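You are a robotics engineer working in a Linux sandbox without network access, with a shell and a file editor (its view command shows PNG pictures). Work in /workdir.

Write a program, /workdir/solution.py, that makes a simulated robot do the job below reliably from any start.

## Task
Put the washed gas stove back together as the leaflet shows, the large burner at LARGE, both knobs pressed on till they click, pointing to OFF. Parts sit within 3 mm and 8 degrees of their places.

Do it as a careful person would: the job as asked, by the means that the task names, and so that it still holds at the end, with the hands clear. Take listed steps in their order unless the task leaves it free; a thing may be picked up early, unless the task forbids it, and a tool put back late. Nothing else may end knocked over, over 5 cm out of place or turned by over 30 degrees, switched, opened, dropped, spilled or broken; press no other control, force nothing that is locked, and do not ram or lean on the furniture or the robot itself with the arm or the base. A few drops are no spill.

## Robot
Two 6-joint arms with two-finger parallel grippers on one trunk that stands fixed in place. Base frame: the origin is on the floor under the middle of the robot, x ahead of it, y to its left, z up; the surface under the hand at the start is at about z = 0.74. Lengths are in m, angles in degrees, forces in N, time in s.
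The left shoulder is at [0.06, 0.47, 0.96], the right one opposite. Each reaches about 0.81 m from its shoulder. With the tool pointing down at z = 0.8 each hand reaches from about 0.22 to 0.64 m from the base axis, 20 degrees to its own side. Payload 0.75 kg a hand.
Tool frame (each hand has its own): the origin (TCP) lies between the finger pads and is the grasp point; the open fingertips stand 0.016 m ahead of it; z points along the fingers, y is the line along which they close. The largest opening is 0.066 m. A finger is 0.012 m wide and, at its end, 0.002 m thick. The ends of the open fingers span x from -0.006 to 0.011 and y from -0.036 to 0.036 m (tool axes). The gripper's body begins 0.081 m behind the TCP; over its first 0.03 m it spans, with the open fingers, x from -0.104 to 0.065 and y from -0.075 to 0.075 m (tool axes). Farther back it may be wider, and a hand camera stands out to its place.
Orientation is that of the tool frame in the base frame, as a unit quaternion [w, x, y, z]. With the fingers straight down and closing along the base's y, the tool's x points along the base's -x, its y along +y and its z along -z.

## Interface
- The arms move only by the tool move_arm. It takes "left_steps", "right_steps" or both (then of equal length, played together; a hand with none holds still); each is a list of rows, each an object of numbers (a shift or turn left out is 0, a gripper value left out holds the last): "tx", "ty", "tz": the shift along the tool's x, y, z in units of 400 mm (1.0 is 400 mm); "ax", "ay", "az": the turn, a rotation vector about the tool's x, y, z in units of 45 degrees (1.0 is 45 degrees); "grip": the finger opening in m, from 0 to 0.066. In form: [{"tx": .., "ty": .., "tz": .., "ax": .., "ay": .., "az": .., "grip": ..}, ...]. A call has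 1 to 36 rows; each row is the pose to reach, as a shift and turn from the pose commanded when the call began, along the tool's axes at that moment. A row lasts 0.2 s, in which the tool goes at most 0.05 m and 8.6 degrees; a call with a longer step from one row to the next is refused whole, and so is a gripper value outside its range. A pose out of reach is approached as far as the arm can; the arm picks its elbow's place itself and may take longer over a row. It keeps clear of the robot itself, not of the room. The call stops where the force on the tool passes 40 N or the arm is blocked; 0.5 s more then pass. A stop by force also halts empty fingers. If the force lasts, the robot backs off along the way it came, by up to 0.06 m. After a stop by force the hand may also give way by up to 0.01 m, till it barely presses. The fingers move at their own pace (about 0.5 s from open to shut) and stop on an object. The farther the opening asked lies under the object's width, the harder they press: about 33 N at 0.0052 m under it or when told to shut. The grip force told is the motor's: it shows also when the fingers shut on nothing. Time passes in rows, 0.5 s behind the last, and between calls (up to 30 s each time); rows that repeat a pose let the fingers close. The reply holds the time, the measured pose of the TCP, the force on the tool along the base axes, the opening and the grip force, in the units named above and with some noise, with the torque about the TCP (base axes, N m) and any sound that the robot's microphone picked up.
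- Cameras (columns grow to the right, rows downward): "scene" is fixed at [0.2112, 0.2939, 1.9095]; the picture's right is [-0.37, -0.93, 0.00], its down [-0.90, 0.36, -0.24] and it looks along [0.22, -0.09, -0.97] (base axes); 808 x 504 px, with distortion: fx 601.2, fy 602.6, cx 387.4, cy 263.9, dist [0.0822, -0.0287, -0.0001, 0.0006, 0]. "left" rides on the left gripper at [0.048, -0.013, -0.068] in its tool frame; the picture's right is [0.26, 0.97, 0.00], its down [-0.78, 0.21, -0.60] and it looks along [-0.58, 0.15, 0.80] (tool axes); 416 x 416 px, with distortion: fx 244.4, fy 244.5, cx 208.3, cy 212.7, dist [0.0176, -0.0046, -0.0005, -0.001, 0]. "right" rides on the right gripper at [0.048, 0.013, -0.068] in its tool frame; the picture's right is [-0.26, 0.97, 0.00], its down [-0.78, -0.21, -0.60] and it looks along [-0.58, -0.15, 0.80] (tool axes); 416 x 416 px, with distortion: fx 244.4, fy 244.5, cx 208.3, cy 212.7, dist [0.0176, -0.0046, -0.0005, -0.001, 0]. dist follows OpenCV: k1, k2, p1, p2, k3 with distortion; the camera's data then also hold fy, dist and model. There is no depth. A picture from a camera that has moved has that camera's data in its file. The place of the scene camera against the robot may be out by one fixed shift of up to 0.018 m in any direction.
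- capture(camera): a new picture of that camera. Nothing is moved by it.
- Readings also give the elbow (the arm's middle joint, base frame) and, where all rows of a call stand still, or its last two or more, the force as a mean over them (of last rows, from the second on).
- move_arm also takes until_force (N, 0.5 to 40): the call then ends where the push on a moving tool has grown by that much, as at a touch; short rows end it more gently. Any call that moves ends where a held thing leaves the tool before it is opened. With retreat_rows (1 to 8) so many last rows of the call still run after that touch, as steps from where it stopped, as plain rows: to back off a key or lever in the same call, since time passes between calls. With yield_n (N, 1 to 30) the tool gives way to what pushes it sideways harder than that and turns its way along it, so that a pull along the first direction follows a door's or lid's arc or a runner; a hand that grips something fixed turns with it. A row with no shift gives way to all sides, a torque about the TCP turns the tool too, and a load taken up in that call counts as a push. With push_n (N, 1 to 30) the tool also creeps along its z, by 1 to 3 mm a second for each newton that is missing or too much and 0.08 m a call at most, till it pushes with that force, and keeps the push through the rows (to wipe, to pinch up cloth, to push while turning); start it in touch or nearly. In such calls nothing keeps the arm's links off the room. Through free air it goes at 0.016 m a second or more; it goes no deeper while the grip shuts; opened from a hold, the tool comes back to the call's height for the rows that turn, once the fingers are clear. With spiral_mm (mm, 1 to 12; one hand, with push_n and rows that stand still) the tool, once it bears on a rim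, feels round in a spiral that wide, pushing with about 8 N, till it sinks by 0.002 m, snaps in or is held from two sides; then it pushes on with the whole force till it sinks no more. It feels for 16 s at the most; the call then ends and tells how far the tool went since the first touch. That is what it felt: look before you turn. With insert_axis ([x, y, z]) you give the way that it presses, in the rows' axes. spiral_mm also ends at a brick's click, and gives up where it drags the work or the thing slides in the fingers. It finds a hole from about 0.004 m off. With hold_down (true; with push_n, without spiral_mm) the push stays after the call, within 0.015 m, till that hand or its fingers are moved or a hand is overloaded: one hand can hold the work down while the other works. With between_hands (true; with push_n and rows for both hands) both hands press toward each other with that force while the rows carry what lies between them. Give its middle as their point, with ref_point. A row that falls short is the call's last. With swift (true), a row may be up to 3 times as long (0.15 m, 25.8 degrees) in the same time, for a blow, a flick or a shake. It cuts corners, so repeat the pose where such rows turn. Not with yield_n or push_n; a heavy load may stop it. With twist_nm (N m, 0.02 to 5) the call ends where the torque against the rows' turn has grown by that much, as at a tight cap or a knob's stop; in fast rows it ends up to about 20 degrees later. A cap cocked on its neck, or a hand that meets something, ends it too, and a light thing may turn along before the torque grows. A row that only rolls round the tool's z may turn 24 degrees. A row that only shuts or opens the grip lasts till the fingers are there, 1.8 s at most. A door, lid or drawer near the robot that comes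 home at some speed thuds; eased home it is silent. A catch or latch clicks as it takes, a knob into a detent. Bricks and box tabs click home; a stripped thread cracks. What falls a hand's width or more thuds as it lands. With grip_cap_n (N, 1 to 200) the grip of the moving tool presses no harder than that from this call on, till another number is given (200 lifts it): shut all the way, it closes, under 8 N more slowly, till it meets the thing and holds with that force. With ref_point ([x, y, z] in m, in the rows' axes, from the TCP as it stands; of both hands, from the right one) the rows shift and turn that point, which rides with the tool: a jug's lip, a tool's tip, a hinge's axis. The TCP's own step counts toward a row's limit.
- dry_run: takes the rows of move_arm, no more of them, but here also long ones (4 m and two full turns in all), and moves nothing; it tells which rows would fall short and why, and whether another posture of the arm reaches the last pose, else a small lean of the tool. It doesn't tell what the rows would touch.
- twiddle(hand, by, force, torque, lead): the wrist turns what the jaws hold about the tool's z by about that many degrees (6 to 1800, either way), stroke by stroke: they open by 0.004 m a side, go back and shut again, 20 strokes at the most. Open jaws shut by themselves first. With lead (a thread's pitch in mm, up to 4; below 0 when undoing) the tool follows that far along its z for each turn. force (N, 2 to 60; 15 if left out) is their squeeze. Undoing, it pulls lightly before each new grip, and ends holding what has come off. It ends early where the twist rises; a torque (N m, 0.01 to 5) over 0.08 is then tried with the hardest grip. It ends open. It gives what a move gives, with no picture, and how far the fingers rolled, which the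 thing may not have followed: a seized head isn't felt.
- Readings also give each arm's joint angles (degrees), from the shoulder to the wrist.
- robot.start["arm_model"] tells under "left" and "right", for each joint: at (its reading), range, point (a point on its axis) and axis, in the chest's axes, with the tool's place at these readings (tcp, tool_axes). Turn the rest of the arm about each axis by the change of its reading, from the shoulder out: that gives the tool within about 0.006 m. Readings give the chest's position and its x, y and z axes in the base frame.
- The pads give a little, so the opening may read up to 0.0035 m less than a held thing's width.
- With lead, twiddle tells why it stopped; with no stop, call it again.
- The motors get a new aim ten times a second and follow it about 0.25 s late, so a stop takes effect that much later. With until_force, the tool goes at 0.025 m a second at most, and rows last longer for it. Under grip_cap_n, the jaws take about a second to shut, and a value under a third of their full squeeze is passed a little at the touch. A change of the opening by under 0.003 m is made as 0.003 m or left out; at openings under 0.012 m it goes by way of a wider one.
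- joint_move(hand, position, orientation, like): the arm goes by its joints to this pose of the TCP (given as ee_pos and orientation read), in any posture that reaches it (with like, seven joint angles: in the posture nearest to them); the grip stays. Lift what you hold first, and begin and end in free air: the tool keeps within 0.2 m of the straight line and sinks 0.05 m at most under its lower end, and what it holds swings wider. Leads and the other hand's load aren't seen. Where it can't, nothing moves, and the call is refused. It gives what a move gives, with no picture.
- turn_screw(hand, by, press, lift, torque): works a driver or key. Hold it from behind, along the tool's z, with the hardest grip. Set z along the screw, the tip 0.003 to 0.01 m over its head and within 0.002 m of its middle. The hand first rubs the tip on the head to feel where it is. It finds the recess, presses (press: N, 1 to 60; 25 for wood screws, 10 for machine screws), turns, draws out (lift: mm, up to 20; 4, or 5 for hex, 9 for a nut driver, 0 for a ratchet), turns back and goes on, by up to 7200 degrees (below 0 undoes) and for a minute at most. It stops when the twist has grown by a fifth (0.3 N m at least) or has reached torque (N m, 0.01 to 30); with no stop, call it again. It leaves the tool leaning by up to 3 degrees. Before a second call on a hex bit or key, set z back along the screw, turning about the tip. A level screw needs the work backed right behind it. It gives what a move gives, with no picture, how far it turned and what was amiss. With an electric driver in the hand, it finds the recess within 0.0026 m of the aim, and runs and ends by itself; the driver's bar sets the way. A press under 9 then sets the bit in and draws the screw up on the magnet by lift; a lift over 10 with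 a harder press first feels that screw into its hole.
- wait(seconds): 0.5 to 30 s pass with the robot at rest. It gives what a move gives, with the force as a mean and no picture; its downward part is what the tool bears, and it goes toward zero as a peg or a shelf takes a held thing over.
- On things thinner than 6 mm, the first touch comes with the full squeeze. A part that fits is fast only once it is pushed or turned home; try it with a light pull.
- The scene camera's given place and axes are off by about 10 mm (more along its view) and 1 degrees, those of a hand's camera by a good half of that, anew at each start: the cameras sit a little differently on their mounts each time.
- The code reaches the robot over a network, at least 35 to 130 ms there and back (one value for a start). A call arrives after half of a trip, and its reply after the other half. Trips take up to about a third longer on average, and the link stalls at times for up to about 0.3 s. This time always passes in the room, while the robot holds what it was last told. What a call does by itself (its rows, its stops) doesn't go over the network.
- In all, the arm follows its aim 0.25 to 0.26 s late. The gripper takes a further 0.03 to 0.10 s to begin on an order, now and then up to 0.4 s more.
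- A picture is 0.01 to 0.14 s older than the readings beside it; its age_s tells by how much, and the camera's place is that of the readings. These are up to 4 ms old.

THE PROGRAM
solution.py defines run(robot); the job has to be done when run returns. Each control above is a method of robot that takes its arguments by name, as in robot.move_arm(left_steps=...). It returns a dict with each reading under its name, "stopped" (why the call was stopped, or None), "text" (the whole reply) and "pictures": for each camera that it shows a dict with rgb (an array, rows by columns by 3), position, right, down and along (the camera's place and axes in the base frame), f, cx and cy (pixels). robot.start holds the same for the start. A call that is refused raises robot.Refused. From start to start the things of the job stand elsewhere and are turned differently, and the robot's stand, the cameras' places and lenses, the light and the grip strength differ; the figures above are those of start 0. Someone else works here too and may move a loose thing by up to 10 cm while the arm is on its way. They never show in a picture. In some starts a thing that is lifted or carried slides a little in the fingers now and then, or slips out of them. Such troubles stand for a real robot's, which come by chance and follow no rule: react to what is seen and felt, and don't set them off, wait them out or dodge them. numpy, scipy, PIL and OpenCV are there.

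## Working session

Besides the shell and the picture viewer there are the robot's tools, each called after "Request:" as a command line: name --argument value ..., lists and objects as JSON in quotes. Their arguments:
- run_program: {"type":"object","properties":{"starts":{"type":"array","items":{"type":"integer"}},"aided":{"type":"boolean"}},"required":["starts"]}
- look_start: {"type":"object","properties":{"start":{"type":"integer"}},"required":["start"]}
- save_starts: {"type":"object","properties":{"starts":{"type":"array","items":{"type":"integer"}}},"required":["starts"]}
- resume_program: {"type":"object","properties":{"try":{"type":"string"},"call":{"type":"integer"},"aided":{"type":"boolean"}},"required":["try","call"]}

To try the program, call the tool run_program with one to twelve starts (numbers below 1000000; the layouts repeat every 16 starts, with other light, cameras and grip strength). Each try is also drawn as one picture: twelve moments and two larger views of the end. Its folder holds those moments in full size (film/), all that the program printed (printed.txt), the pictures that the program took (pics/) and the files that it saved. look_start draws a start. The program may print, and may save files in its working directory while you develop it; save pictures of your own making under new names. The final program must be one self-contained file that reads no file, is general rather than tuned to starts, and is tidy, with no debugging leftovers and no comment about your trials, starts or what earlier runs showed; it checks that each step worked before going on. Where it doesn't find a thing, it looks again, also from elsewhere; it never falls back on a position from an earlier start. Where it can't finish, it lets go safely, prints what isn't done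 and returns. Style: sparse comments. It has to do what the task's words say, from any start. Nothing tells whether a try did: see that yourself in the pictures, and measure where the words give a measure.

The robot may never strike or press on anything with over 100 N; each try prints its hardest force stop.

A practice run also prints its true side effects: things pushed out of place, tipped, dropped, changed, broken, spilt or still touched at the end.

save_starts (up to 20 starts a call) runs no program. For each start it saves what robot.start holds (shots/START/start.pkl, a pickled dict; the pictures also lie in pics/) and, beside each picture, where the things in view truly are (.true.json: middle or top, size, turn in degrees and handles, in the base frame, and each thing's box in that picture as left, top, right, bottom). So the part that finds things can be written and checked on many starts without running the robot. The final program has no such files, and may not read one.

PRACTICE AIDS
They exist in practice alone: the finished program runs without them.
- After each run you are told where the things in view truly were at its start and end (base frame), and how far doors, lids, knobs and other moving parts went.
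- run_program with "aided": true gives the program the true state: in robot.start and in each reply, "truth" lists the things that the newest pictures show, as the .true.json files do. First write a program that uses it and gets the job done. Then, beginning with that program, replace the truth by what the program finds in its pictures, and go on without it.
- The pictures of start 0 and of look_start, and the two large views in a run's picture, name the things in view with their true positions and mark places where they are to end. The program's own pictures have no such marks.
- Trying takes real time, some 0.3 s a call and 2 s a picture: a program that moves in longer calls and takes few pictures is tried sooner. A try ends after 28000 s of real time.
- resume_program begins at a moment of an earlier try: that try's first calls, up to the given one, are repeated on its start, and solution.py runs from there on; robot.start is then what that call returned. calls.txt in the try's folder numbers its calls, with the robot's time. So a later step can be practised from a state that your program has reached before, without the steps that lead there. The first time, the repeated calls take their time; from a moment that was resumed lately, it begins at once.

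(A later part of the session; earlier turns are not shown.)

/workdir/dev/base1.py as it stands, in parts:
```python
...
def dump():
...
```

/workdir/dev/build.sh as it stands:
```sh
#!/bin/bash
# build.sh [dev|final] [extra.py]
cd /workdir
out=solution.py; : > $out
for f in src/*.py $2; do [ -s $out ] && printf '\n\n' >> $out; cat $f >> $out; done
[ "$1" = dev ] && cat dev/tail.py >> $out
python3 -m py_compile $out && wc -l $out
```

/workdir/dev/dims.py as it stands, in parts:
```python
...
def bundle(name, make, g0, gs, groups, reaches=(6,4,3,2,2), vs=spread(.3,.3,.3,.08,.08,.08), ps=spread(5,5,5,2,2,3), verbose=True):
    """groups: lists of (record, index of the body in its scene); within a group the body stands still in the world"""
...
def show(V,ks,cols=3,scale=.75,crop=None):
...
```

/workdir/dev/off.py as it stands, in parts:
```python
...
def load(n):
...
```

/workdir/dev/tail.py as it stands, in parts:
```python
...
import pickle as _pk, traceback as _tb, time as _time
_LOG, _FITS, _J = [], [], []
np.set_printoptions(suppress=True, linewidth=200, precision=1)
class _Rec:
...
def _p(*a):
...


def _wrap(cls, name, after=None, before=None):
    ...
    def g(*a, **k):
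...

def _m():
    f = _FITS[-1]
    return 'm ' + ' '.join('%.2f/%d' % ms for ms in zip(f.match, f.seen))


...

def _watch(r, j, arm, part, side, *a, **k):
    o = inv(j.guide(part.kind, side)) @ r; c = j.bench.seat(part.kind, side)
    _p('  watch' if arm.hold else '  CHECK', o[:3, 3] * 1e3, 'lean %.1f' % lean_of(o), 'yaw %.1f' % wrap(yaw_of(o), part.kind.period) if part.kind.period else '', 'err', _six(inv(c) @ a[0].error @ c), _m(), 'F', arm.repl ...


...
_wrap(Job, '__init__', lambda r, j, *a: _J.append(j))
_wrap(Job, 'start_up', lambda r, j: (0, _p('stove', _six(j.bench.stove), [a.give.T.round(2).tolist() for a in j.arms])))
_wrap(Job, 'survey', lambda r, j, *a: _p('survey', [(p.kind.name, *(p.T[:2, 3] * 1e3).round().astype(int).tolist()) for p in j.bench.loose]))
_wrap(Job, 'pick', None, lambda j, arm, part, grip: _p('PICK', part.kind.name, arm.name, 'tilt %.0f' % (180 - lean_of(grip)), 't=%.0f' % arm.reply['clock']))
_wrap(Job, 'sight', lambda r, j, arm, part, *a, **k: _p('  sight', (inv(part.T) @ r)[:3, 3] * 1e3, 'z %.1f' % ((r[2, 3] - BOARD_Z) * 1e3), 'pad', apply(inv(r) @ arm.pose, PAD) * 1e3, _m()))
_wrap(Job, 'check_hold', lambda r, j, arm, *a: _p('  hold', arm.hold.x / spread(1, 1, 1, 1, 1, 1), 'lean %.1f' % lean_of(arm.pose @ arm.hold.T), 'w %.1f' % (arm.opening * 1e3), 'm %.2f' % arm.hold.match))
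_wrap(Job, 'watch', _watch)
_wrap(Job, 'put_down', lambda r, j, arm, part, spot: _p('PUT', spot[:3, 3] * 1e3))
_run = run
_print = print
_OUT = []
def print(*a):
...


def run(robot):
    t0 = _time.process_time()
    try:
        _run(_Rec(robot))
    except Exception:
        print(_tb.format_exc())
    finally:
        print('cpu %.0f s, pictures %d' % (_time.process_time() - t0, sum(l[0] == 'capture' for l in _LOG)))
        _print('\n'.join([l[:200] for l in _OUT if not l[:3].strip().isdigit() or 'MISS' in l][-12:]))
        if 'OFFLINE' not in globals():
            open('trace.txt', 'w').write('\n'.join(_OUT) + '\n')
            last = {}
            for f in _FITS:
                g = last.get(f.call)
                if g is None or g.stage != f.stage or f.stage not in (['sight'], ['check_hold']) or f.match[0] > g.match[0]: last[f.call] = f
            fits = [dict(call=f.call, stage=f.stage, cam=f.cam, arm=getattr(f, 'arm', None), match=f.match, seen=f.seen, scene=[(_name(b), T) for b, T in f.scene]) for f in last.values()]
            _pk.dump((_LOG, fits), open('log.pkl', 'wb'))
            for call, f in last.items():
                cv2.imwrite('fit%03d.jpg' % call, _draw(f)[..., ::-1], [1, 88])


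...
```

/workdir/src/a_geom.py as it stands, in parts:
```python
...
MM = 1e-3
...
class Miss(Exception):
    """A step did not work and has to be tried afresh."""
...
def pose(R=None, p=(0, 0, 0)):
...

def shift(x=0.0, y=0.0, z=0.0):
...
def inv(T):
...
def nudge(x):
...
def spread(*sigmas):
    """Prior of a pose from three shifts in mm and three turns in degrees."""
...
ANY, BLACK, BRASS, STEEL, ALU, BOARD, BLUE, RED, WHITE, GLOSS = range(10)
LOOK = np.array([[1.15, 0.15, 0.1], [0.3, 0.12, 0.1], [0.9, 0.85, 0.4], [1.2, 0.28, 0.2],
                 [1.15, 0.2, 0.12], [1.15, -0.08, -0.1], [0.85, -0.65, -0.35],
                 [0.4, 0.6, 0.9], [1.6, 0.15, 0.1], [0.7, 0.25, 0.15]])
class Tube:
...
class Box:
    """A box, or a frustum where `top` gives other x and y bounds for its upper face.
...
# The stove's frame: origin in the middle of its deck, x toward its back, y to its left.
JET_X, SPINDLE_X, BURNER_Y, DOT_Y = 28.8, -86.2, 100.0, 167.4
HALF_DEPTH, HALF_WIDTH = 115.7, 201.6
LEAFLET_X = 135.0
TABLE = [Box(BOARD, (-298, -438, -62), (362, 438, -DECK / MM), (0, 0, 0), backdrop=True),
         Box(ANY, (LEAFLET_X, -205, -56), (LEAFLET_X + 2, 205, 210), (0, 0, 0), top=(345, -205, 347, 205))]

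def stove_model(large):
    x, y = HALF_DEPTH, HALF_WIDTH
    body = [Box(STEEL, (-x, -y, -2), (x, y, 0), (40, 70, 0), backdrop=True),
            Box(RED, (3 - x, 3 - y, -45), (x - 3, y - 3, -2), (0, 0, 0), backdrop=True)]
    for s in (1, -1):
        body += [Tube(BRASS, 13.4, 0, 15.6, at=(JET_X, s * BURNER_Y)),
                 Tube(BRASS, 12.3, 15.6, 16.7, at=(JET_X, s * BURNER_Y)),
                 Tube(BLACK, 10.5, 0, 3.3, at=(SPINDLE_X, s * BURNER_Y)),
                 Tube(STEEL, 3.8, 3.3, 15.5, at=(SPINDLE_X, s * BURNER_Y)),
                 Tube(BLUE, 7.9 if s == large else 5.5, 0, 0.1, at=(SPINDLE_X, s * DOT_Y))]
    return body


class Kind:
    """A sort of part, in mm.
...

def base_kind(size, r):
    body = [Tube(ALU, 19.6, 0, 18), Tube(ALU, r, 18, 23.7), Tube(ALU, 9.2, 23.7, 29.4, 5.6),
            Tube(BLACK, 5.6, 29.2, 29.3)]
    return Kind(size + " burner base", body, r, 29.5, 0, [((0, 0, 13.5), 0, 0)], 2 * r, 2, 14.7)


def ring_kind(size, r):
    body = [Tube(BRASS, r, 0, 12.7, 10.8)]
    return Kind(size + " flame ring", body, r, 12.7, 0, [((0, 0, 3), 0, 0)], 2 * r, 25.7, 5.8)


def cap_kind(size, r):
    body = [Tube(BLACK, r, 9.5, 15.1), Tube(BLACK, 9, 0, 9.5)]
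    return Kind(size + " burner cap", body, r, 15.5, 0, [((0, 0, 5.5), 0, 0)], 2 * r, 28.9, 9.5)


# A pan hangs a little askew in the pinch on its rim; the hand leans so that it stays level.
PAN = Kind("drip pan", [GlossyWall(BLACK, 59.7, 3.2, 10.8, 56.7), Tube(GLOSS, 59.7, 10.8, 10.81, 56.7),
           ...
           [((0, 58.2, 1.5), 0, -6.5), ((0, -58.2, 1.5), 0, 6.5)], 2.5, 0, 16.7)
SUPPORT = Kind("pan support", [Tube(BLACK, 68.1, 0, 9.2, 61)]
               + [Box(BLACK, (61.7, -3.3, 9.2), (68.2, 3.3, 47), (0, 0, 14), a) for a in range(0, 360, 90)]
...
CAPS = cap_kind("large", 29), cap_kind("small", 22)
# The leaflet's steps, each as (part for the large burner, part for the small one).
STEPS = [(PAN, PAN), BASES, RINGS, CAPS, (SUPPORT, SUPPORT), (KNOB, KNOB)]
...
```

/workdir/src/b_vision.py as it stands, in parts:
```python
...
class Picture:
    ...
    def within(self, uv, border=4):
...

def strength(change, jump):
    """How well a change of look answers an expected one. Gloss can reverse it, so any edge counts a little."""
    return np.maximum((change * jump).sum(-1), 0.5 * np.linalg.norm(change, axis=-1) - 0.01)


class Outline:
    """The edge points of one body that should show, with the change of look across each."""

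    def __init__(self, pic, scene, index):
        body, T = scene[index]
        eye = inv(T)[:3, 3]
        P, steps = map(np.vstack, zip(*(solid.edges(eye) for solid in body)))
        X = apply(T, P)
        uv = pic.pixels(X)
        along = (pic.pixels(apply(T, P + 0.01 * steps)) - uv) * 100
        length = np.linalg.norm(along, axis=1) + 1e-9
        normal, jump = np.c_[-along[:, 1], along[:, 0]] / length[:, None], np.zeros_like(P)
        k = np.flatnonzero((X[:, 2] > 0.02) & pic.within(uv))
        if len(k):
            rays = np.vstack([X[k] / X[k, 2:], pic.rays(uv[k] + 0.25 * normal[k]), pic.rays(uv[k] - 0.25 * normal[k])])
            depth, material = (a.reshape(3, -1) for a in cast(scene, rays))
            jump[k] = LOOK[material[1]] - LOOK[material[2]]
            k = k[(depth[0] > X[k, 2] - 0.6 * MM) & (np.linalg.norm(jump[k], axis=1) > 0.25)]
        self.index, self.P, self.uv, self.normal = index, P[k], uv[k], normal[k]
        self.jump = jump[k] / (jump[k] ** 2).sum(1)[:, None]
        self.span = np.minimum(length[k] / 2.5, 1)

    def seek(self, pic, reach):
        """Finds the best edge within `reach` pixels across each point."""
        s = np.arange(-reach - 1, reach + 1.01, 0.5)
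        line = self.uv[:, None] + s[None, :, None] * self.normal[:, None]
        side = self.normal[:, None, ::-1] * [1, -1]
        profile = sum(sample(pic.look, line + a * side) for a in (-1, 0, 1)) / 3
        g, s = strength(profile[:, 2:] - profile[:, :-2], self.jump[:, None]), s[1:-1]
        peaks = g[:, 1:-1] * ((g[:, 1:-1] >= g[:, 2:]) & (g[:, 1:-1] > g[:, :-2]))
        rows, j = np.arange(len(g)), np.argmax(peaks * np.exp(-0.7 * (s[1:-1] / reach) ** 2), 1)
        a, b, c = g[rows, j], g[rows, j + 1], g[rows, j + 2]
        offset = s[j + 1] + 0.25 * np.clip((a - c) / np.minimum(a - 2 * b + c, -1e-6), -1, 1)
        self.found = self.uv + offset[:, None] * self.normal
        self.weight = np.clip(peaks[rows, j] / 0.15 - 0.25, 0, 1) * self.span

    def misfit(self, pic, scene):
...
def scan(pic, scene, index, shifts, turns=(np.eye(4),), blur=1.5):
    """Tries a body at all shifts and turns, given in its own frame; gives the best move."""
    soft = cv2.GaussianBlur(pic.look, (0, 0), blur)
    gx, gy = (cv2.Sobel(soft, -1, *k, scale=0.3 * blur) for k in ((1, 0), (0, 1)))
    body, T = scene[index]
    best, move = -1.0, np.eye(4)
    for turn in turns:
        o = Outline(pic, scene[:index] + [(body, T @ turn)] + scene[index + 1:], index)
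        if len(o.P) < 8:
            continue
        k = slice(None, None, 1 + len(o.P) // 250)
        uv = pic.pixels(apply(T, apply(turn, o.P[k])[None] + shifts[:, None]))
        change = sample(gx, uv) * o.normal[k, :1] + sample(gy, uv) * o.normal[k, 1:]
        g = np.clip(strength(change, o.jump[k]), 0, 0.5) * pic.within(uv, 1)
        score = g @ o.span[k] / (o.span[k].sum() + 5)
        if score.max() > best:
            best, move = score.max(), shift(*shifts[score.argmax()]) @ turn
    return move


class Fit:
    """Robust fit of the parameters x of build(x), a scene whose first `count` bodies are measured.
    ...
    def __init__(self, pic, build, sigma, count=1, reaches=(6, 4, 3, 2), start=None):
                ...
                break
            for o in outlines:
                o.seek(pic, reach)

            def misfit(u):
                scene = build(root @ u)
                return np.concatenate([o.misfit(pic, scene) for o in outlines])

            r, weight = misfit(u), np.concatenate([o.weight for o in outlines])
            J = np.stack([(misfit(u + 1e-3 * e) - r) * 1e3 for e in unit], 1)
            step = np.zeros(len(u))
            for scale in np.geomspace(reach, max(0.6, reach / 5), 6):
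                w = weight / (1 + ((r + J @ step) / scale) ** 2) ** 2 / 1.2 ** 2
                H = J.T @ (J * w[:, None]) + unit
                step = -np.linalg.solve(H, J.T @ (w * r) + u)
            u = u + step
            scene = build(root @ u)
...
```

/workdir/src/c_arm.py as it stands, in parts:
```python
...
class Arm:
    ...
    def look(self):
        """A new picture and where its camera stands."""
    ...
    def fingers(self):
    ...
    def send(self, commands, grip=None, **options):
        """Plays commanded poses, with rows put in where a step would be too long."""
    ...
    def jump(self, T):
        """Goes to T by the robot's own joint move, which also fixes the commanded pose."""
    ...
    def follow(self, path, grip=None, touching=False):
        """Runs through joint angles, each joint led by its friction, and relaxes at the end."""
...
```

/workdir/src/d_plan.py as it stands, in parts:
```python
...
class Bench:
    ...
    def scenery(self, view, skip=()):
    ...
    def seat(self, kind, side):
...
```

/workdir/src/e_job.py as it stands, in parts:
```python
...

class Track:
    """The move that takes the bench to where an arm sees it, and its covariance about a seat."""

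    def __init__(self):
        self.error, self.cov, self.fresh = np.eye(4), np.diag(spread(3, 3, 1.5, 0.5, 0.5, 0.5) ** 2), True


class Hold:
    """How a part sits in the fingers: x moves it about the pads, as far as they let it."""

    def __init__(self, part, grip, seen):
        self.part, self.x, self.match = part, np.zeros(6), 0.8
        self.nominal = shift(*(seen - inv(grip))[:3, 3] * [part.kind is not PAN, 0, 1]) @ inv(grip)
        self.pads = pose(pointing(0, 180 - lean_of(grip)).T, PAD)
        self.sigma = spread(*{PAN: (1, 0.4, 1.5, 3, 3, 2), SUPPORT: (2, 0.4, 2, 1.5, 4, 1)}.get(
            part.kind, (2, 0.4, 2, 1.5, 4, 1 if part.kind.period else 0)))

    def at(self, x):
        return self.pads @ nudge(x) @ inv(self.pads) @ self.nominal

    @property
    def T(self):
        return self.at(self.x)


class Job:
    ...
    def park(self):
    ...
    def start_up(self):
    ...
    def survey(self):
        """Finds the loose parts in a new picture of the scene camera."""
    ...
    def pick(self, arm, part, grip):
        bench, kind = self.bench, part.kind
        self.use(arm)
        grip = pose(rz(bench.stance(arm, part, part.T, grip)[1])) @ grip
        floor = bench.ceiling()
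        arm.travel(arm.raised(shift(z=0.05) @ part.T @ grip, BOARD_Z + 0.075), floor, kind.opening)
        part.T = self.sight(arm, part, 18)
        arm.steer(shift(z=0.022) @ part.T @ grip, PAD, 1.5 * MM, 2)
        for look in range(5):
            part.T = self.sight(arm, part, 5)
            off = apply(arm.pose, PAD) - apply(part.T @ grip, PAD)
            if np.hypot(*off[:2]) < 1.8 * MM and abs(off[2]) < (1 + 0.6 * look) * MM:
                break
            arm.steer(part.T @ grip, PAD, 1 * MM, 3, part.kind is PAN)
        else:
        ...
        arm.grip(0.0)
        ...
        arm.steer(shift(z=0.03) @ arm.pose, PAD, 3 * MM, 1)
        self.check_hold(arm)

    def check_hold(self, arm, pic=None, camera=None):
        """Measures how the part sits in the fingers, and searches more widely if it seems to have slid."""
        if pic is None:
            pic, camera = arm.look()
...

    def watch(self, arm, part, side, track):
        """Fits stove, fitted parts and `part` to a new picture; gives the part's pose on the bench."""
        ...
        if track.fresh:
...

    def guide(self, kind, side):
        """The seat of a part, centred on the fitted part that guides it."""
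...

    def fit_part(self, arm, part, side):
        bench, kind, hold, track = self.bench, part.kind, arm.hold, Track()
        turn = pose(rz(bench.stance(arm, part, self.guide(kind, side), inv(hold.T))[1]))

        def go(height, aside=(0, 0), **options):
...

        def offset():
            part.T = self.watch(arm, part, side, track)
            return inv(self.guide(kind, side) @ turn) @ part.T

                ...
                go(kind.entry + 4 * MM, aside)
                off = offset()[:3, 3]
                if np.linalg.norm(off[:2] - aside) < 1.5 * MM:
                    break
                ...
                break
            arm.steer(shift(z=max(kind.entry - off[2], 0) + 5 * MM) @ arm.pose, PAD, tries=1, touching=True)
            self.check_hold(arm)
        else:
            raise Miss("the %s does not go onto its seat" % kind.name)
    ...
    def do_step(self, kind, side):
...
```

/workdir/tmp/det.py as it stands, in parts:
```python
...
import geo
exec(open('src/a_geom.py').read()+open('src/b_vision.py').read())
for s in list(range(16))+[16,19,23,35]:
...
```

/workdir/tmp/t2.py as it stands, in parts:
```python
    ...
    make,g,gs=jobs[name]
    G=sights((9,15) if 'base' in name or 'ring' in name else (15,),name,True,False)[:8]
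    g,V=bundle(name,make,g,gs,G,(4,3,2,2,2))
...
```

```bash
cd /workdir; sed -i "s/(9,15) if 'base' in name or 'ring' in name else (15,)/(15,)/" tmp/t2.py; (python3 tmp/t2.py 0 > tmp/o0 2>&1 & python3 tmp/t2.py 1 > tmp/o1 2>&1; wait); cat tmp/o0 tmp/o1
```

```text
large burner base views 5 match 0.77 
   [28.13 17.17 23.87 19.62  9.2  29.56  5.87] 
   [0.19 0.46 0.44 0.37 0.5  0.4  0.06]
  z [np.float64(1.3), np.float64(1.1), np.float64(1.1)]
large flame ring views 5 match 0.79 
   [27.5  12.62 11.03 -0.05] 
   [0.18 0.23 0.15 0.09]
  z [np.float64(0.8), np.float64(0.3), np.float64(0.5)]
large burner cap views 14 match 0.68 
   [29.1   8.92 15.11  9.  ] 
   [0.11 0.29 0.1  0.5 ]
  z [np.float64(-1.1), np.float64(-1.2), np.float64(-1.1), np.float64(-1.3), np.float64(-1.4), np.float64(-1.3), np.float64(-1.2), np.float64(-1.1), np.float64(-1.3), np.float64(-1.3), np.float64(-1.3), np.float64(-1.4)]
knob views 18 match 0.85 
   [18.6   5.96 16.9   6.96 24.63  2.79 16.67  1.72] 
   [0.09 0.2  0.17 0.06 0.19 0.16 0.19 0.02]
  z [np.float64(1.4), np.float64(1.2), np.float64(1.1), np.float64(1.4), np.float64(1.4), np.float64(1.1), np.float64(1.2), np.float64(1.2), np.float64(1.1), np.float64(1.4), np.float64(1.0), np.float64(1.2), np.float64(2.2), np.float64(2.3), np.float64(2.4)]
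small burner base views 5 match 0.67 
   [21.03 17.84 23.9  19.63  9.16 29.56  5.85] 
   [0.15 0.84 0.27 0.18 0.35 0.26 0.07]
  z [np.float64(2.7), np.float64(2.7), np.float64(2.6)]
small flame ring views 9 match 0.78 
   [19.86 12.93 11.19 -0.01] 
   [0.13 0.18 0.17 0.08]
  z [np.float64(2.7), np.float64(2.6), np.float64(2.5)]
small burner cap views 11 match 0.68 
   [21.97  9.03 15.1   9.  ] 
   [0.1 0.3 0.1 0.5]
  z [np.float64(0.9), np.float64(0.8), np.float64(1.0), np.float64(0.9), np.float64(0.8), np.float64(0.8), np.float64(0.9), np.float64(0.9), np.float64(0.9)]
pan support views 10 match 0.84 
   [69.13 61.33  7.02  3.67 62.43 68.44 45.76 34.68 59.08] 
   [0.2  0.18 0.11 0.03 0.19 0.2  0.18 0.16 0.19]
  z [np.float64(1.1), np.float64(1.0), np.float64(0.9), np.float64(0.6), np.float64(0.6), np.float64(0.8)]
```

```bash
cd /workdir; python3 - <<'E'
s=open('src/a_geom.py').read()
i=s.index('def base_kind'); j=s.index('# A pan hangs')
s=s[:i]+'''def base_kind(size, r):
    body = [Tube(ALU, 19.6, 0, 17.4), Tube(ALU, r, 17.4, 23.9), Tube(ALU, 9.2, 23.9, 29.55, 5.85),
            Tube(BLACK, 5.85, 29.35, 29.45)]
    return Kind(size + " burner base", body, r, 29.6, 0, [((0, 0, 13.5), 0, 0)], 2 * r, 2.4, 14.3)


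def ring_kind(size, r):
    body = [Tube(BRASS, r, 0, 12.8, 11.1)]
    return Kind(size + " flame ring", body, r, 12.8, 0, [((0, 0, 3), 0, 0)], 2 * r, 26.4, 5.7)


def cap_kind(size, r):
    body = [Tube(BLACK, r, 6.7, 12.9), Tube(BLACK, 9, 0, 6.7)]
    return Kind(size + " burner cap", body, r, 15.5, 0, [((0, 0, 5), 0, 0)], 2 * r, 32.7, 6.5)


'''+s[j:]
i=s.index('SUPPORT = Kind('); j=s.index("# The leaflet's steps")
s=s[:i]+'''SUPPORT = Kind("pan support", [Tube(BLACK, 69.1, 0, 7.2, 61.3)]
               + [Box(BLACK, (62.4, -3.7, 7.2), (68.4, 3.7, 46), (0, 0, 14), a) for a in range(0, 360, 90)]
               + [Box(BLACK, (34.7, -3.7, 46), (68.4, 3.7, 59.3), (14, 3, 6), a) for a in range(0, 360, 90)],
               69, 61, 90, [((-43, 0, 46), 0, 0)], 7.5, 0, 11.6)
KNOB = Kind("knob", [Tube(BLACK, 18.6, 0, 5.9), Box(BLACK, (-16.9, -6.95, 5.9), (16.9, 6.95, 24.6), (20, 8, 10)),
                     Box(WHITE, (2.8, -1.7, 24.6), (16.7, 1.7, 24.8), (12, 3, 0))],
            18.6, 24.8, 360, [((0, 0, 10), 0, 0), ((0, 0, 10), 180, 0)], 14, 3.3, 12.2)
BASES = base_kind("large", 28.1), base_kind("small", 21.05)
RINGS = ring_kind("large", 27.2), ring_kind("small", 20)
CAPS = cap_kind("large", 29.1), cap_kind("small", 22)
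'''+s[j:]
open('src/a_geom.py','w').write(s)

s=open('src/b_vision.py').read()
i=s.index('def strength'); j=s.index('class Outline')
s=s[:i]+'''def strength(change, jump):
    """How well a change of look answers an expected one. Gloss can reverse a change of brightness."""
    answer = (change * jump).sum(-1)
    answer = np.where(jump[..., 0] == 0, answer, np.maximum(answer, 0.5 * np.linalg.norm(change, axis=-1) - 0.01))
    return np.minimum(answer, 0.18 + 0.15 * answer)


'''+s[j:]
s=s.replace('''            jump[k] = LOOK[material[1]] - LOOK[material[2]]
''','''            jump[k] = LOOK[material[1]] - LOOK[material[2]] + [1e-6, 0, 0]
            jump[k[np.isin(material[1:], (RED, BLUE)).any(0)], 0] = 0
''')
s=s.replace("        a, b, c = g[rows, j], g[rows, j + 1], g[rows, j + 2]\n","        a, b, c = g[rows, j], g[rows, j + 1], g[rows, j + 2]\n")
s=s.replace("self.weight = np.clip(peaks[rows, j] / 0.15 - 0.25, 0, 1) * self.span","self.weight = np.clip(peaks[rows, j] / 0.15 - 0.25, 0, 1) * self.span")
s=s.replace("g = np.clip(strength(change, o.jump[k]), 0, 0.5) * pic.within(uv, 1)","g = np.maximum(strength(change, o.jump[k]), 0) * pic.within(uv, 1)")
s=s.replace("r, weight = misfit(u), np.concatenate([o.weight for o in outlines])","r, weight = misfit(u), np.concatenate([o.weight / (1 + o.weight.sum() / 100) for o in outlines])")
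open('src/b_vision.py','w').write(s)
E
grep -n "g, s = strength" -B6 -A8 src/b_vision.py
```

```text
78-    def seek(self, pic, reach):
79-        """Finds the best edge within `reach` pixels across each point."""
80-        s = np.arange(-reach - 1, reach + 1.01, 0.5)
81-        line = self.uv[:, None] + s[None, :, None] * self.normal[:, None]
82-        side = self.normal[:, None, ::-1] * [1, -1]
83-        profile = sum(sample(pic.look, line + a * side) for a in (-1, 0, 1)) / 3
84:        g, s = strength(profile[:, 2:] - profile[:, :-2], self.jump[:, None]), s[1:-1]
85-        peaks = g[:, 1:-1] * ((g[:, 1:-1] >= g[:, 2:]) & (g[:, 1:-1] > g[:, :-2]))
86-        rows, j = np.arange(len(g)), np.argmax(peaks * np.exp(-0.7 * (s[1:-1] / reach) ** 2), 1)
87-        a, b, c = g[rows, j], g[rows, j + 1], g[rows, j + 2]
88-        offset = s[j + 1] + 0.25 * np.clip((a - c) / np.minimum(a - 2 * b + c, -1e-6), -1, 1)
89-        self.found = self.uv + offset[:, None] * self.normal
90-        self.weight = np.clip(peaks[rows, j] / 0.15 - 0.25, 0, 1) * self.span
91-
92-    def misfit(self, pic, scene):
```

```bash
cd /workdir; python3 - <<'E'
s=open('src/b_vision.py').read()
s=s.replace('''    answer = np.where(jump[..., 0] == 0, answer, np.maximum(answer, 0.5 * np.linalg.norm(change, axis=-1) - 0.01))
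    return np.minimum(answer, 0.18 + 0.15 * answer)
''','''    return np.maximum(answer, (jump[..., 0] != 0) * (0.5 * np.linalg.norm(change, axis=-1) - 0.01))
''')
s=s.replace("np.argmax(peaks * np.exp(-0.7 * (s[1:-1] / reach) ** 2), 1)","np.argmax(np.tanh(peaks / 0.22) * np.exp(-0.7 * (s[1:-1] / reach) ** 2), 1)")
s=s.replace("g = np.maximum(strength(change, o.jump[k]), 0) * pic.within(uv, 1)","g = np.tanh(strength(change, o.jump[k]) / 0.3) * pic.within(uv, 1)")
open('src/b_vision.py','w').write(s)
E
cat > tmp/t2.py <<'E'
exec(open('dev/dims.py').read())
import sys
def stove(g):
    x0,x1,y,th,jx,by,jr,jh,jr2,jh2,sx,cr,ch,sr,sh,dx,dy,r1,r2=g
    body=[Box(STEEL,(-x0,-y,-th),(x1,y,0),(40,70,0),backdrop=True),Box(RED,(3-x0,3-y,-45),(x1-3,y-3,-th),(0,0,0),backdrop=True)]
    for s in(1,-1):
        body+=[Tube(BRASS,jr,0,jh,at=(jx,s*by)),Tube(BRASS,jr2,jh,jh2,at=(jx,s*by)),Tube(BLACK,cr,0,ch,at=(sx,s*by)),Tube(STEEL,sr,ch,sh,at=(sx,s*by)),Tube(BLUE,r1 if s==1 else r2,0,.1,at=(dx,s*dy))]
    return body
g=[115.7,115.7,201.6,2,28.8,100,13.4,15.6,12.3,16.7,-86.2,10.5,3.3,3.8,15.5,-86.2,167.4,7.9,5.5]
gs=[1,1,1,1,1,.02,.5,.5,.5,.5,.02,.5,.5,.5,.5,1,1,.5,.5]
G=[]
for n in (15,14)[:1+int(sys.argv[1])]:
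    L,F=load(n)
    G+=[[(f,0)] for f in F if f['stage']=='calibrate']
    if n==15:
      W=[f for f in F if f['stage']=='watch' and f['call'] in(48,52,54,57,71,75,83,86,506,508,510,539,541,553)]
      for f in W:
        if f['call']>530: f['scene'][1]=('stove',f['scene'][1][1]@shift(-.003))
      G+=[[(f,1)] for f in W]
g,V=bundle('stove',stove,g,gs,G,(6,4,3,2,2))
print(np.array([v['match'][0] for v in V]))
if sys.argv[1]=='0': show(V,[4,11,22,25],2,.95)
E
(python3 tmp/t2.py 0 > tmp/o0 2>&1 & python3 tmp/t2.py 1 > tmp/o1 2>&1; wait); cat tmp/o0 tmp/o1
```

```text
stove views 26 match 0.80 
   [114.56 116.2  200.91   5.8   29.4  100.    13.72  15.59  12.47  16.89 -86.2   10.85   2.95   3.85  15.44 -86.2  168.06   7.94   6.02] 
   [0.17 0.59 0.23 0.34 0.25 0.02 0.09 0.23 0.23 0.22 0.02 0.06 0.2  0.08 0.43 0.11 0.17 0.07 0.06]
[0.95 0.85 0.9  0.96 0.7  0.96 0.79 0.89 0.77 0.78 0.72 0.92 0.93 0.94 0.8  0.56 0.63 0.72 0.62 0.48 0.83 0.77 0.73 0.88 0.9  0.83]
stove views 38 match 0.81 
   [114.48 116.38 200.93   6.1   29.46 100.    13.65  15.59  12.45  16.86 -86.2   10.83   2.86   3.84  15.41 -86.25 167.98   7.91   5.78] 
   [0.14 0.46 0.17 0.29 0.19 0.02 0.07 0.2  0.21 0.2  0.02 0.05 0.18 0.07 0.4  0.1  0.13 0.05 0.07]
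[0.95 0.85 0.9  0.96 0.7  0.96 0.8  0.89 0.79 0.78 0.75 0.92 0.93 0.92 0.78 0.59 0.62 0.72 0.62 0.48 0.83 0.76 0.72 0.88 0.81 0.71 0.95 0.85 0.89 0.96 0.68 0.95 0.81 0.9  0.78 0.8  0.73 0.93]
```

View /workdir/tmp/a.png

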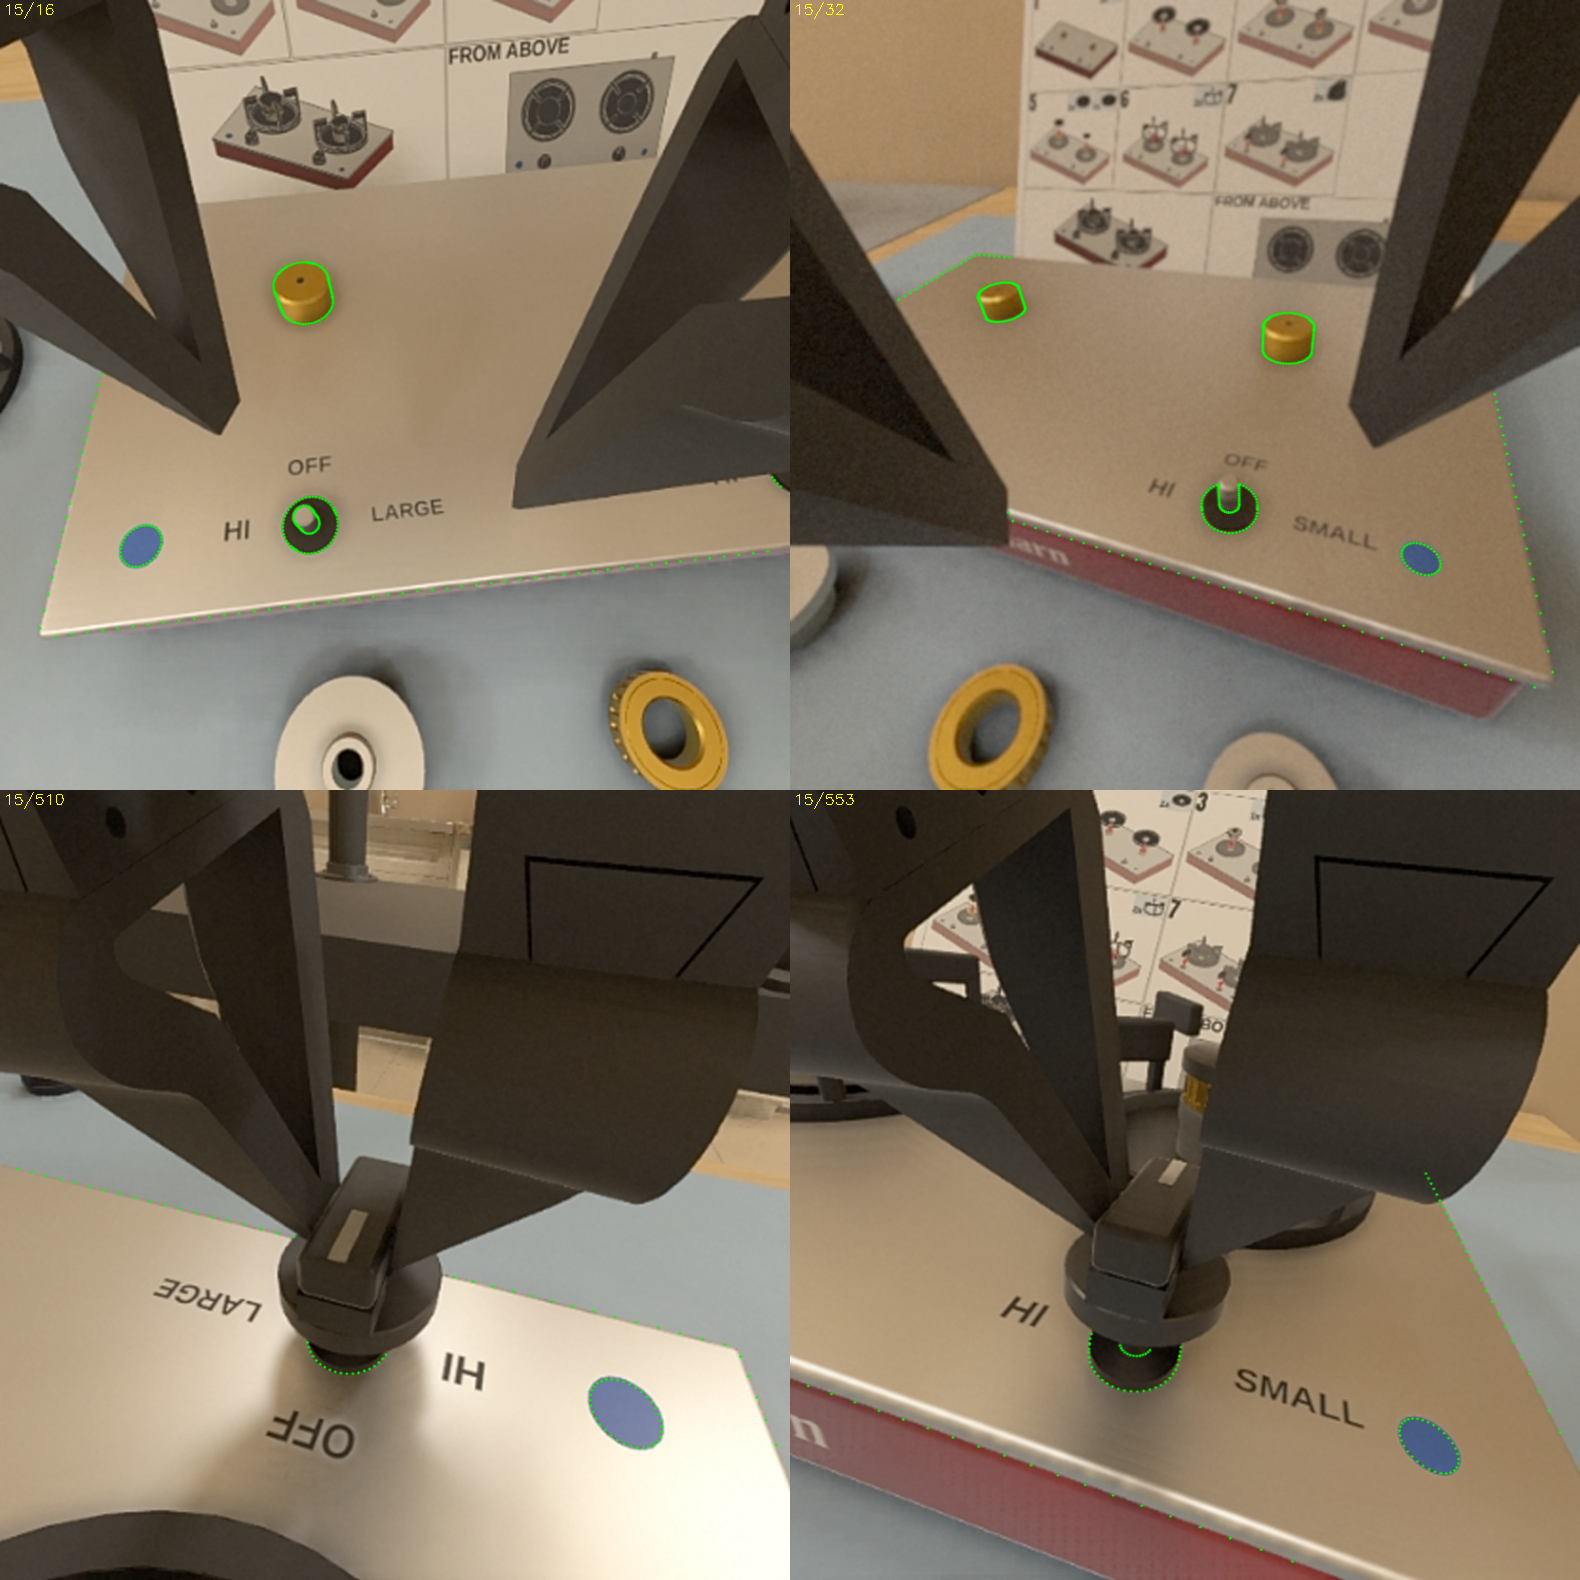

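```bash
cd /workdir; python3 - <<'E'
s=open('src/a_geom.py').read()
s=s.replace("28.8, -86.2, 100.0, 167.4","28.5, -87.1, 100.0, 168.0").replace("115.7, 201.6","115.4, 200.9").replace("LEAFLET_X = 135.0","LEAFLET_X = 134.0")
s=s.replace("Box(ANY, (LEAFLET_X","Box(WHITE, (LEAFLET_X")
s=s.replace("(-x, -y, -2), (x, y, 0)","(-x, -y, -5.8), (x, y, 0)").replace("(x - 3, y - 3, -2)","(x - 3, y - 3, -5.8)")
s=s.replace("Tube(BRASS, 13.4, 0, 15.6","Tube(BRASS, 13.65, 0, 15.6").replace("Tube(BRASS, 12.3, 15.6, 16.7","Tube(BRASS, 12.45, 15.6, 16.85")
s=s.replace("Tube(BLACK, 10.5, 0, 3.3","Tube(BLACK, 10.85, 0, 2.9").replace("Tube(STEEL, 3.8, 3.3, 15.5","Tube(STEEL, 3.85, 2.9, 15.5").replace("7.9 if s == large else 5.5","7.95 if s == large else 5.95")
open('src/a_geom.py','w').write(s)

s=open('src/e_job.py').read()
i=s.index('class Track'); j=s.index('class Hold')
s=s[:i]+'''class Track:
    """How the bench lies off its place as one arm sees it near a seat: x moves it about that seat."""

    def __init__(self, centre):
        self.centre, self.x, self.fresh = centre, np.zeros(6), True
        self.mean, self.cov = np.zeros(6), np.diag(spread(3, 3, 2, 0.3, 0.3, 0.4) ** 2)

    def at(self, x):
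        return self.centre @ nudge(x) @ inv(self.centre)

    @property
    def error(self):
        return self.at(self.x)

    def update(self, x, cov):
        self.x, self.mean[:3], self.fresh = x, x[:3], False
        self.cov[:3, :3] = cov[:3, :3] + np.diag(np.array([0.5, 0.5, 0.4]) * MM) ** 2


'''+s[j:]
i=s.index('    def watch'); j=s.index('    def guide')
s=s[:i]+'''    def watch(self, arm, part, side, track, loose=False):
        """Fits stove, fitted parts and `part` to a new picture; gives the part's pose on the bench."""
        bench, hold, (pic, camera) = self.bench, arm.hold, arm.look()
        stack = [p for p in bench.fitted[side] if (p.kind is KNOB) == (part.kind is KNOB)]
        if loose:
            self.check_hold(arm, pic, camera)

        def build(x):
            V = inv(camera) @ track.at(track.mean + x[:6])
            below = [(p.kind.body, V @ shift(*x[12 + 2 * k:14 + 2 * k]) @ p.T) for k, p in enumerate(stack)]
            rest = bench.scenery(V, stack + [part])
            own = inv(arm.mount) @ hold.at(x[6:12]) if hold else V @ part.T @ nudge(x[6:12])
            return [(part.kind.body, own), rest[0]] + below + rest[1:] + [arm.fingers()]

        sigma = hold.sigma if hold else spread(2, 2, 2, 2, 2, 3 if part.kind.period else 0)
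        root = np.diag(np.r_[np.zeros(6), sigma, np.full(2 * len(stack), 0.5 * MM)])
        root[:6, :6] = np.linalg.cholesky(track.cov)
        start = np.r_[track.x - track.mean, hold.x if hold else np.zeros(6), np.zeros(2 * len(stack))]
        starts = [start]
        if track.fresh:
            starts += [start + np.r_[step, np.zeros(len(start) - 3)] * MM for step in np.vstack([np.eye(3), -np.eye(3)]) * 3.5]
        fit = max((Fit(pic, build, root, 2 + len(stack), (7, 5, 3, 2), x) for x in starts),
                  key=lambda f: f.match[1:] @ np.sqrt(f.seen[1:]))
        if fit.match[0] < 0.1:
            raise Miss("the %s is not where it should be" % part.kind.name)
        for k, p in enumerate(stack):
            p.T = shift(*fit.x[12 + 2 * k:14 + 2 * k]) @ p.T
        if hold:
            hold.x = fit.x[6:12]
        track.update(track.mean + fit.x[:6], fit.cov)
        return inv(track.error) @ camera @ fit.scene[0][1]

'''+s[j:]
s=s.replace("bench, kind, hold, track = self.bench, part.kind, arm.hold, Track()","bench, kind, hold, track = self.bench, part.kind, arm.hold, Track(self.bench.seat(part.kind, side))")
s=s.replace('''        def offset():
            part.T = self.watch(arm, part, side, track)''','''        def offset(loose=False):
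            part.T = self.watch(arm, part, side, track, loose)''')
s=s.replace('''        self.check_hold(arm)
        offset()
        go(kind.entry + 0.016, tries=1)
        offset()
''','''        offset(True)
        go(kind.entry + 0.016, tries=1)
        offset(True)
''')
s=s.replace('''                off = offset()[:3, 3]
                if np.linalg.norm''','''                off = offset(True)[:3, 3]
                if np.linalg.norm''')
s=s.replace('''PAD, tries=1, touching=True)
            self.check_hold(arm)
''','''PAD, tries=1, touching=True)
''')
s=s.replace("if np.hypot(*off[:2]) < 1.8 * MM and abs(off[2]) < (1 + 0.6 * look) * MM:","if np.hypot(*off[:2]) < (1.8 + 0.4 * look) * MM and abs(off[2]) < (1 + 0.6 * look) * MM:")
open('src/e_job.py','w').write(s)

s=open('dev/tail.py').read()
s=s.replace("def _watch(r, j, arm, part, side, *a, **k):","def _watch(r, j, arm, part, side, *a, **k):\n    _SNAP[-1]['watches'].append(dict(call=len(_LOG) - 1, held=arm.hold is not None, opening=arm.opening, loose=a[1] if len(a) > 1 else False, off=(inv(j.guide(part.kind, side)) @ r)[:3, 3], stack=[p.T.copy() for p in j.bench.fitted[side]])) if _SNAP else 0")
s=s.replace("_LOG, _FITS, _J = [], [], []","_LOG, _FITS, _J, _SNAP = [], [], [], []")
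s=s.replace("_wrap(Job, 'watch', _watch)","""_wrap(Job, 'watch', _watch)
_wrap(Job, 'fit_part', None, lambda j, arm, part, side: _SNAP.append(dict(watches=[], stove=j.bench.stove.copy(), large=j.bench.large, side=side, kind=part.kind.name, arm=arm.name,
      loose=[(p.kind.name, p.T.copy()) for p in j.bench.loose if p is not part], fitted={s: [(p.kind.name, p.T.copy()) for p in P] for s, P in j.bench.fitted.items()},
      offsets=arm.offsets.copy(), mount=arm.mount, given=arm.given_mount, hold={k: v for k, v in vars(arm.hold).items() if k != 'part'})))""")
s=s.replace("_pk.dump((_LOG, fits), open('log.pkl', 'wb'))","_pk.dump((_LOG, fits), open('log.pkl', 'wb'))\n            _pk.dump(_SNAP, open('snap.pkl', 'wb'))")
s=s.replace("    f = _FITS[-1]\n    return","    f = _best(_FITS[-1].call)\n    return")
s=s.replace("def _m():","""def _best(call):
    F = [f for f in _FITS[-60:] if f.call == call]; F = [f for f in F if f.stage == F[-1].stage and len(f.match) == len(F[-1].match)]
    if F[-1].stage == ['watch']: return max(F, key=lambda f: f.match[1:] @ np.sqrt(f.seen[1:]))
    return max(F, key=lambda f: f.match[0]) if F[-1].stage in (['sight'], ['check_hold']) else F[-1]


def _m():""")
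i=s.index("last = {}\n"); j=s.index("            fits = [")
s=s[:i]+"last = {}\n            for f in _FITS: last.setdefault(f.call, []).append(f)\n            for c, F in last.items():\n                _FITS[:] = F; last[c] = _best(c)\n"+s[j:]
s=s.replace("'t=%.0f' % arm.reply['clock']","'t=%.0f' % max(a.reply['clock'] for a in j.arms)")
s=s.replace("_wrap(Job, 'check_hold', lambda r, j, arm, *a: _p(","_wrap(Job, 'check_hold', lambda r, j, arm, *a: a or _p(")
s=s.replace("[a.give.T.round(2).tolist() for a in j.arms]","[a.give[:, 2].round(2).tolist() for a in j.arms]")
open('dev/tail.py','w').write(s)
E
cat > tmp/exp3.py <<'E'
STEPS_ALL, COUNT = STEPS, [0]
def press(self, arm):
    COUNT[0] += 1
    z0 = arm.pose[2, 3]
    def say(tag): print(tag, 'dz %.1f' % ((arm.pose[2, 3] - z0) * 1e3), 'cmd-read', (arm.command - arm.read)[:3, 3] * 1e3, 'F', arm.reply[arm.name + '_contact_force'], arm.reply.get(arm.name + '_mean force'), arm.reply['stopped'], [k for k in arm.reply if 'sound' in k or 'hear' in k])
    if COUNT[0] == 1:
        for k in range(7):
            F = np.array(arm.reply[arm.name + '_contact_force'])
            T = shift(F[0] * 0.0005, F[1] * 0.0005, -0.009) @ arm.command
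            ok = arm.send([T, T, T]); say('manual')
            if not ok or 'click' in arm.reply['text']: break
        arm.follow([arm.q], touching=True); say('relax')
    else:
        down = arm.pose[:3, :3].T @ [0, 0, -1.0]
        try:
            arm.send([arm.command] * 8, push_n=24, insert_axis=[float(v) for v in down]); say('axis')
        except self.robot.Refused as e:
            print('refused', e)
            arm.send([arm.command] * 8, push_n=24); say('plain')
        arm.command = arm.read
Job.press = press
def run(robot):
    job = Job(robot)
    job.start_up()
    job.survey()
    for side in (1, -1):
        job.do_step(KNOB, side)
    job.park()
E
dev/build.sh dev tmp/exp3.py
```

```text
1396 solution.py
```

Request:
run_program --starts '[8,5]' --aided true

```text
start 8: the program ran to its end; ended at 241 s after 129 calls; force stops 1, the hardest at 49 N; side effects: none; picture: runs/016_start8/film.png
truly, at the start (base frame, m): table-top gas stove middle [0.565, 0.134, 0.782], turned -90.0 degrees; drip pan middle [0.389, 0.474, 0.752], turned -126.0 degrees; large burner base middle [0.39, 0.227, 0.761], turned 99.0 degrees; large flame ring middle [0.309, 0.211, 0.752], turned -91.0 degrees; large burner cap middle [0.326, 0.339, 0.754], turned -90.0 degrees; pan support middle [0.597, 0.493, 0.776], turned 139.0 degrees; drip pan middle [0.388, -0.213, 0.752], turned 126.0 degrees; small burner base middle [0.394, -0.001, 0.761], turned -30.0 degrees; small flame ring middle [0.386, 0.1, 0.752], turned 93.0 degrees; small burner cap middle [0.287, 0.118, 0.754], turned 134.0 degrees; pan support middle [0.619, -0.233, 0.776], turned 117.0 degrees; stove knob middle [0.297, 0.272, 0.758], turned -88.0 degrees; stove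 knob middle [0.312, -0.027, 0.758], turned -126.0 degrees
truly, at the end (base frame, m): table-top gas stove middle [0.566, 0.134, 0.782], turned -90.0 degrees; drip pan middle [0.389, 0.474, 0.752], turned -126.0 degrees; large burner base middle [0.39, 0.227, 0.761], turned 99.0 degrees; large flame ring middle [0.309, 0.211, 0.752], turned -91.0 degrees; large burner cap middle [0.326, 0.339, 0.754], turned -90.0 degrees; pan support middle [0.597, 0.493, 0.776], turned 139.0 degrees; drip pan middle [0.388, -0.213, 0.752], turned 126.0 degrees; small burner base middle [0.394, -0.001, 0.761], turned -30.0 degrees; small flame ring middle [0.386, 0.1, 0.752], turned 93.0 degrees; small burner cap middle [0.287, 0.118, 0.754], turned 134.0 degrees; pan support middle [0.619, -0.233, 0.776], turned 117.0 degrees; stove knob middle [0.472, 0.234, 0.817], turned -90.0 degrees; stove knob middle [0.472, 0.034, 0.817], turned -90.0 degrees; tomato carton middle [0.34, 0.711, 0.759], turned -4.0 degrees; red tape gun middle [0.444, 0.823, 0.769], turned 0.0 degrees; brown carton right bottom flap middle [0.325, 1.002, 0.745], turned to -0.0 degrees (shut 90.0, open 0.0)
truly, parts that move: brown carton right bottom flap turns from 90 (shut) to 0 (open) degrees: -0 at the start, -0 to -0 on the way, -0 at the end; brown carton back bottom flap turns from 90 (shut) to 0 (open) degrees: 0 at the start, 0 to 0 on the way, 0 at the end
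manual dz -0.8 cmd-read [ 1.5 -2.6 -1. ] F [-8.2, 4.1, 15.7] [-8.31, 3.98, 14.05] None []
manual dz -1.9 cmd-read [-2.2 -0.7 -8.9] F [-10.1, 4.3, 22.4] [-10.89, 5.64, 23.08] None ['heard']
manual dz -2.4 cmd-read [ -7.2   1.1 -17.4] F [-10.7, 7.6, 28.5] [-11.35, 7.04, 29.76] None []
manual dz -4.6 cmd-read [-12.8   4.9 -24.2] F [-8.6, 5.4, 34.2] [-7.99, 5.15, 33.19] None []
manual dz -4.2 cmd-read [0. 0. 0.] F [2.0, -0.2, -2.6] None stopped in row 2 (left hand): the force on the tool passed its limit at 49 N (the readings are from after the stop); the commanded pose is n
relax dz -4.0 cmd-read [ 4.5 -3.7 11.4] F [3.1, -1.5, -10.7] [2.67, -0.95, -9.9] None []
axis dz -1.7 cmd-read [-1.7 -0.7  5.4] F [-16.4, 17.2, 23.2] [-11.44, 10.82, 16.03] None []
cpu 45 s, pictures 49

start 5: the program ran to its end; ended at 8 s after 5 calls; force stops 0; side effects: none; picture: runs/016_start5/film.png
truly, at the start (base frame, m): table-top gas stove middle [0.559, 0.126, 0.782], turned -91.0 degrees; drip pan middle [0.424, 0.429, 0.752], turned -91.0 degrees; large burner base middle [0.503, -0.185, 0.761], turned -119.0 degrees; large flame ring middle [0.388, 0.225, 0.752], turned -110.0 degrees; large burner cap middle [0.323, 0.336, 0.754], turned -91.0 degrees; pan support middle [0.618, 0.517, 0.776], turned -34.0 degrees; drip pan middle [0.336, -0.223, 0.752], turned 161.0 degrees; small burner base middle [0.304, 0.415, 0.761], turned 8.0 degrees; small flame ring middle [0.306, 0.111, 0.752], turned 115.0 degrees; small burner cap middle [0.379, 0.07, 0.754], turned -160.0 degrees; pan support middle [0.646, -0.235, 0.776], turned 59.0 degrees; stove knob middle [0.298, 0.224, 0.758], turned -5.0 degrees; stove knob middle [0.308, -0.013, 0.758], turned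 63.0 degrees; blue work board middle [0.583, 0.126, 0.743], turned -91.0 degrees
truly, at the end (base frame, m): table-top gas stove middle [0.559, 0.126, 0.782], turned -91.0 degrees; drip pan middle [0.424, 0.429, 0.752], turned -91.0 degrees; large burner base middle [0.503, -0.185, 0.761], turned -119.0 degrees; large flame ring middle [0.388, 0.225, 0.752], turned -110.0 degrees; large burner cap middle [0.323, 0.336, 0.754], turned -91.0 degrees; pan support middle [0.618, 0.517, 0.776], turned -34.0 degrees; drip pan middle [0.336, -0.223, 0.752], turned 161.0 degrees; small burner base middle [0.304, 0.415, 0.761], turned 8.0 degrees; small flame ring middle [0.306, 0.111, 0.752], turned 115.0 degrees; small burner cap middle [0.379, 0.07, 0.754], turned -160.0 degrees; pan support middle [0.646, -0.235, 0.776], turned 59.0 degrees; stove knob middle [0.298, 0.224, 0.758], turned -5.0 degrees; stove knob middle [0.308, -0.013, 0.758], turned 63.0 degrees; tomato carton middle [0.34, 0.661, 0.759], turned -4.0 degrees; red tape gun middle [0.444, 0.773, 0.769], turned 0.0 degrees; brown carton right bottom flap middle [0.325, 0.952, 0.745], turned to -0.0 degrees (shut 90.0, open 0.0)
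truly, parts that move: brown carton right bottom flap turns from 90 (shut) to 0 (open) degrees: -0 at the start, -0 to -0 on the way, -0 at the end
Traceback (most recent call last):
  File "solution.py", line 1371, in run
    _run(_Rec(robot))
    ~~~~^^^^^^^^^^^^^
  File "solution.py", line 1260, in run
    job.start_up()
    ~~~~~~~~~~~~^^
cpu 0 s, pictures 1
```

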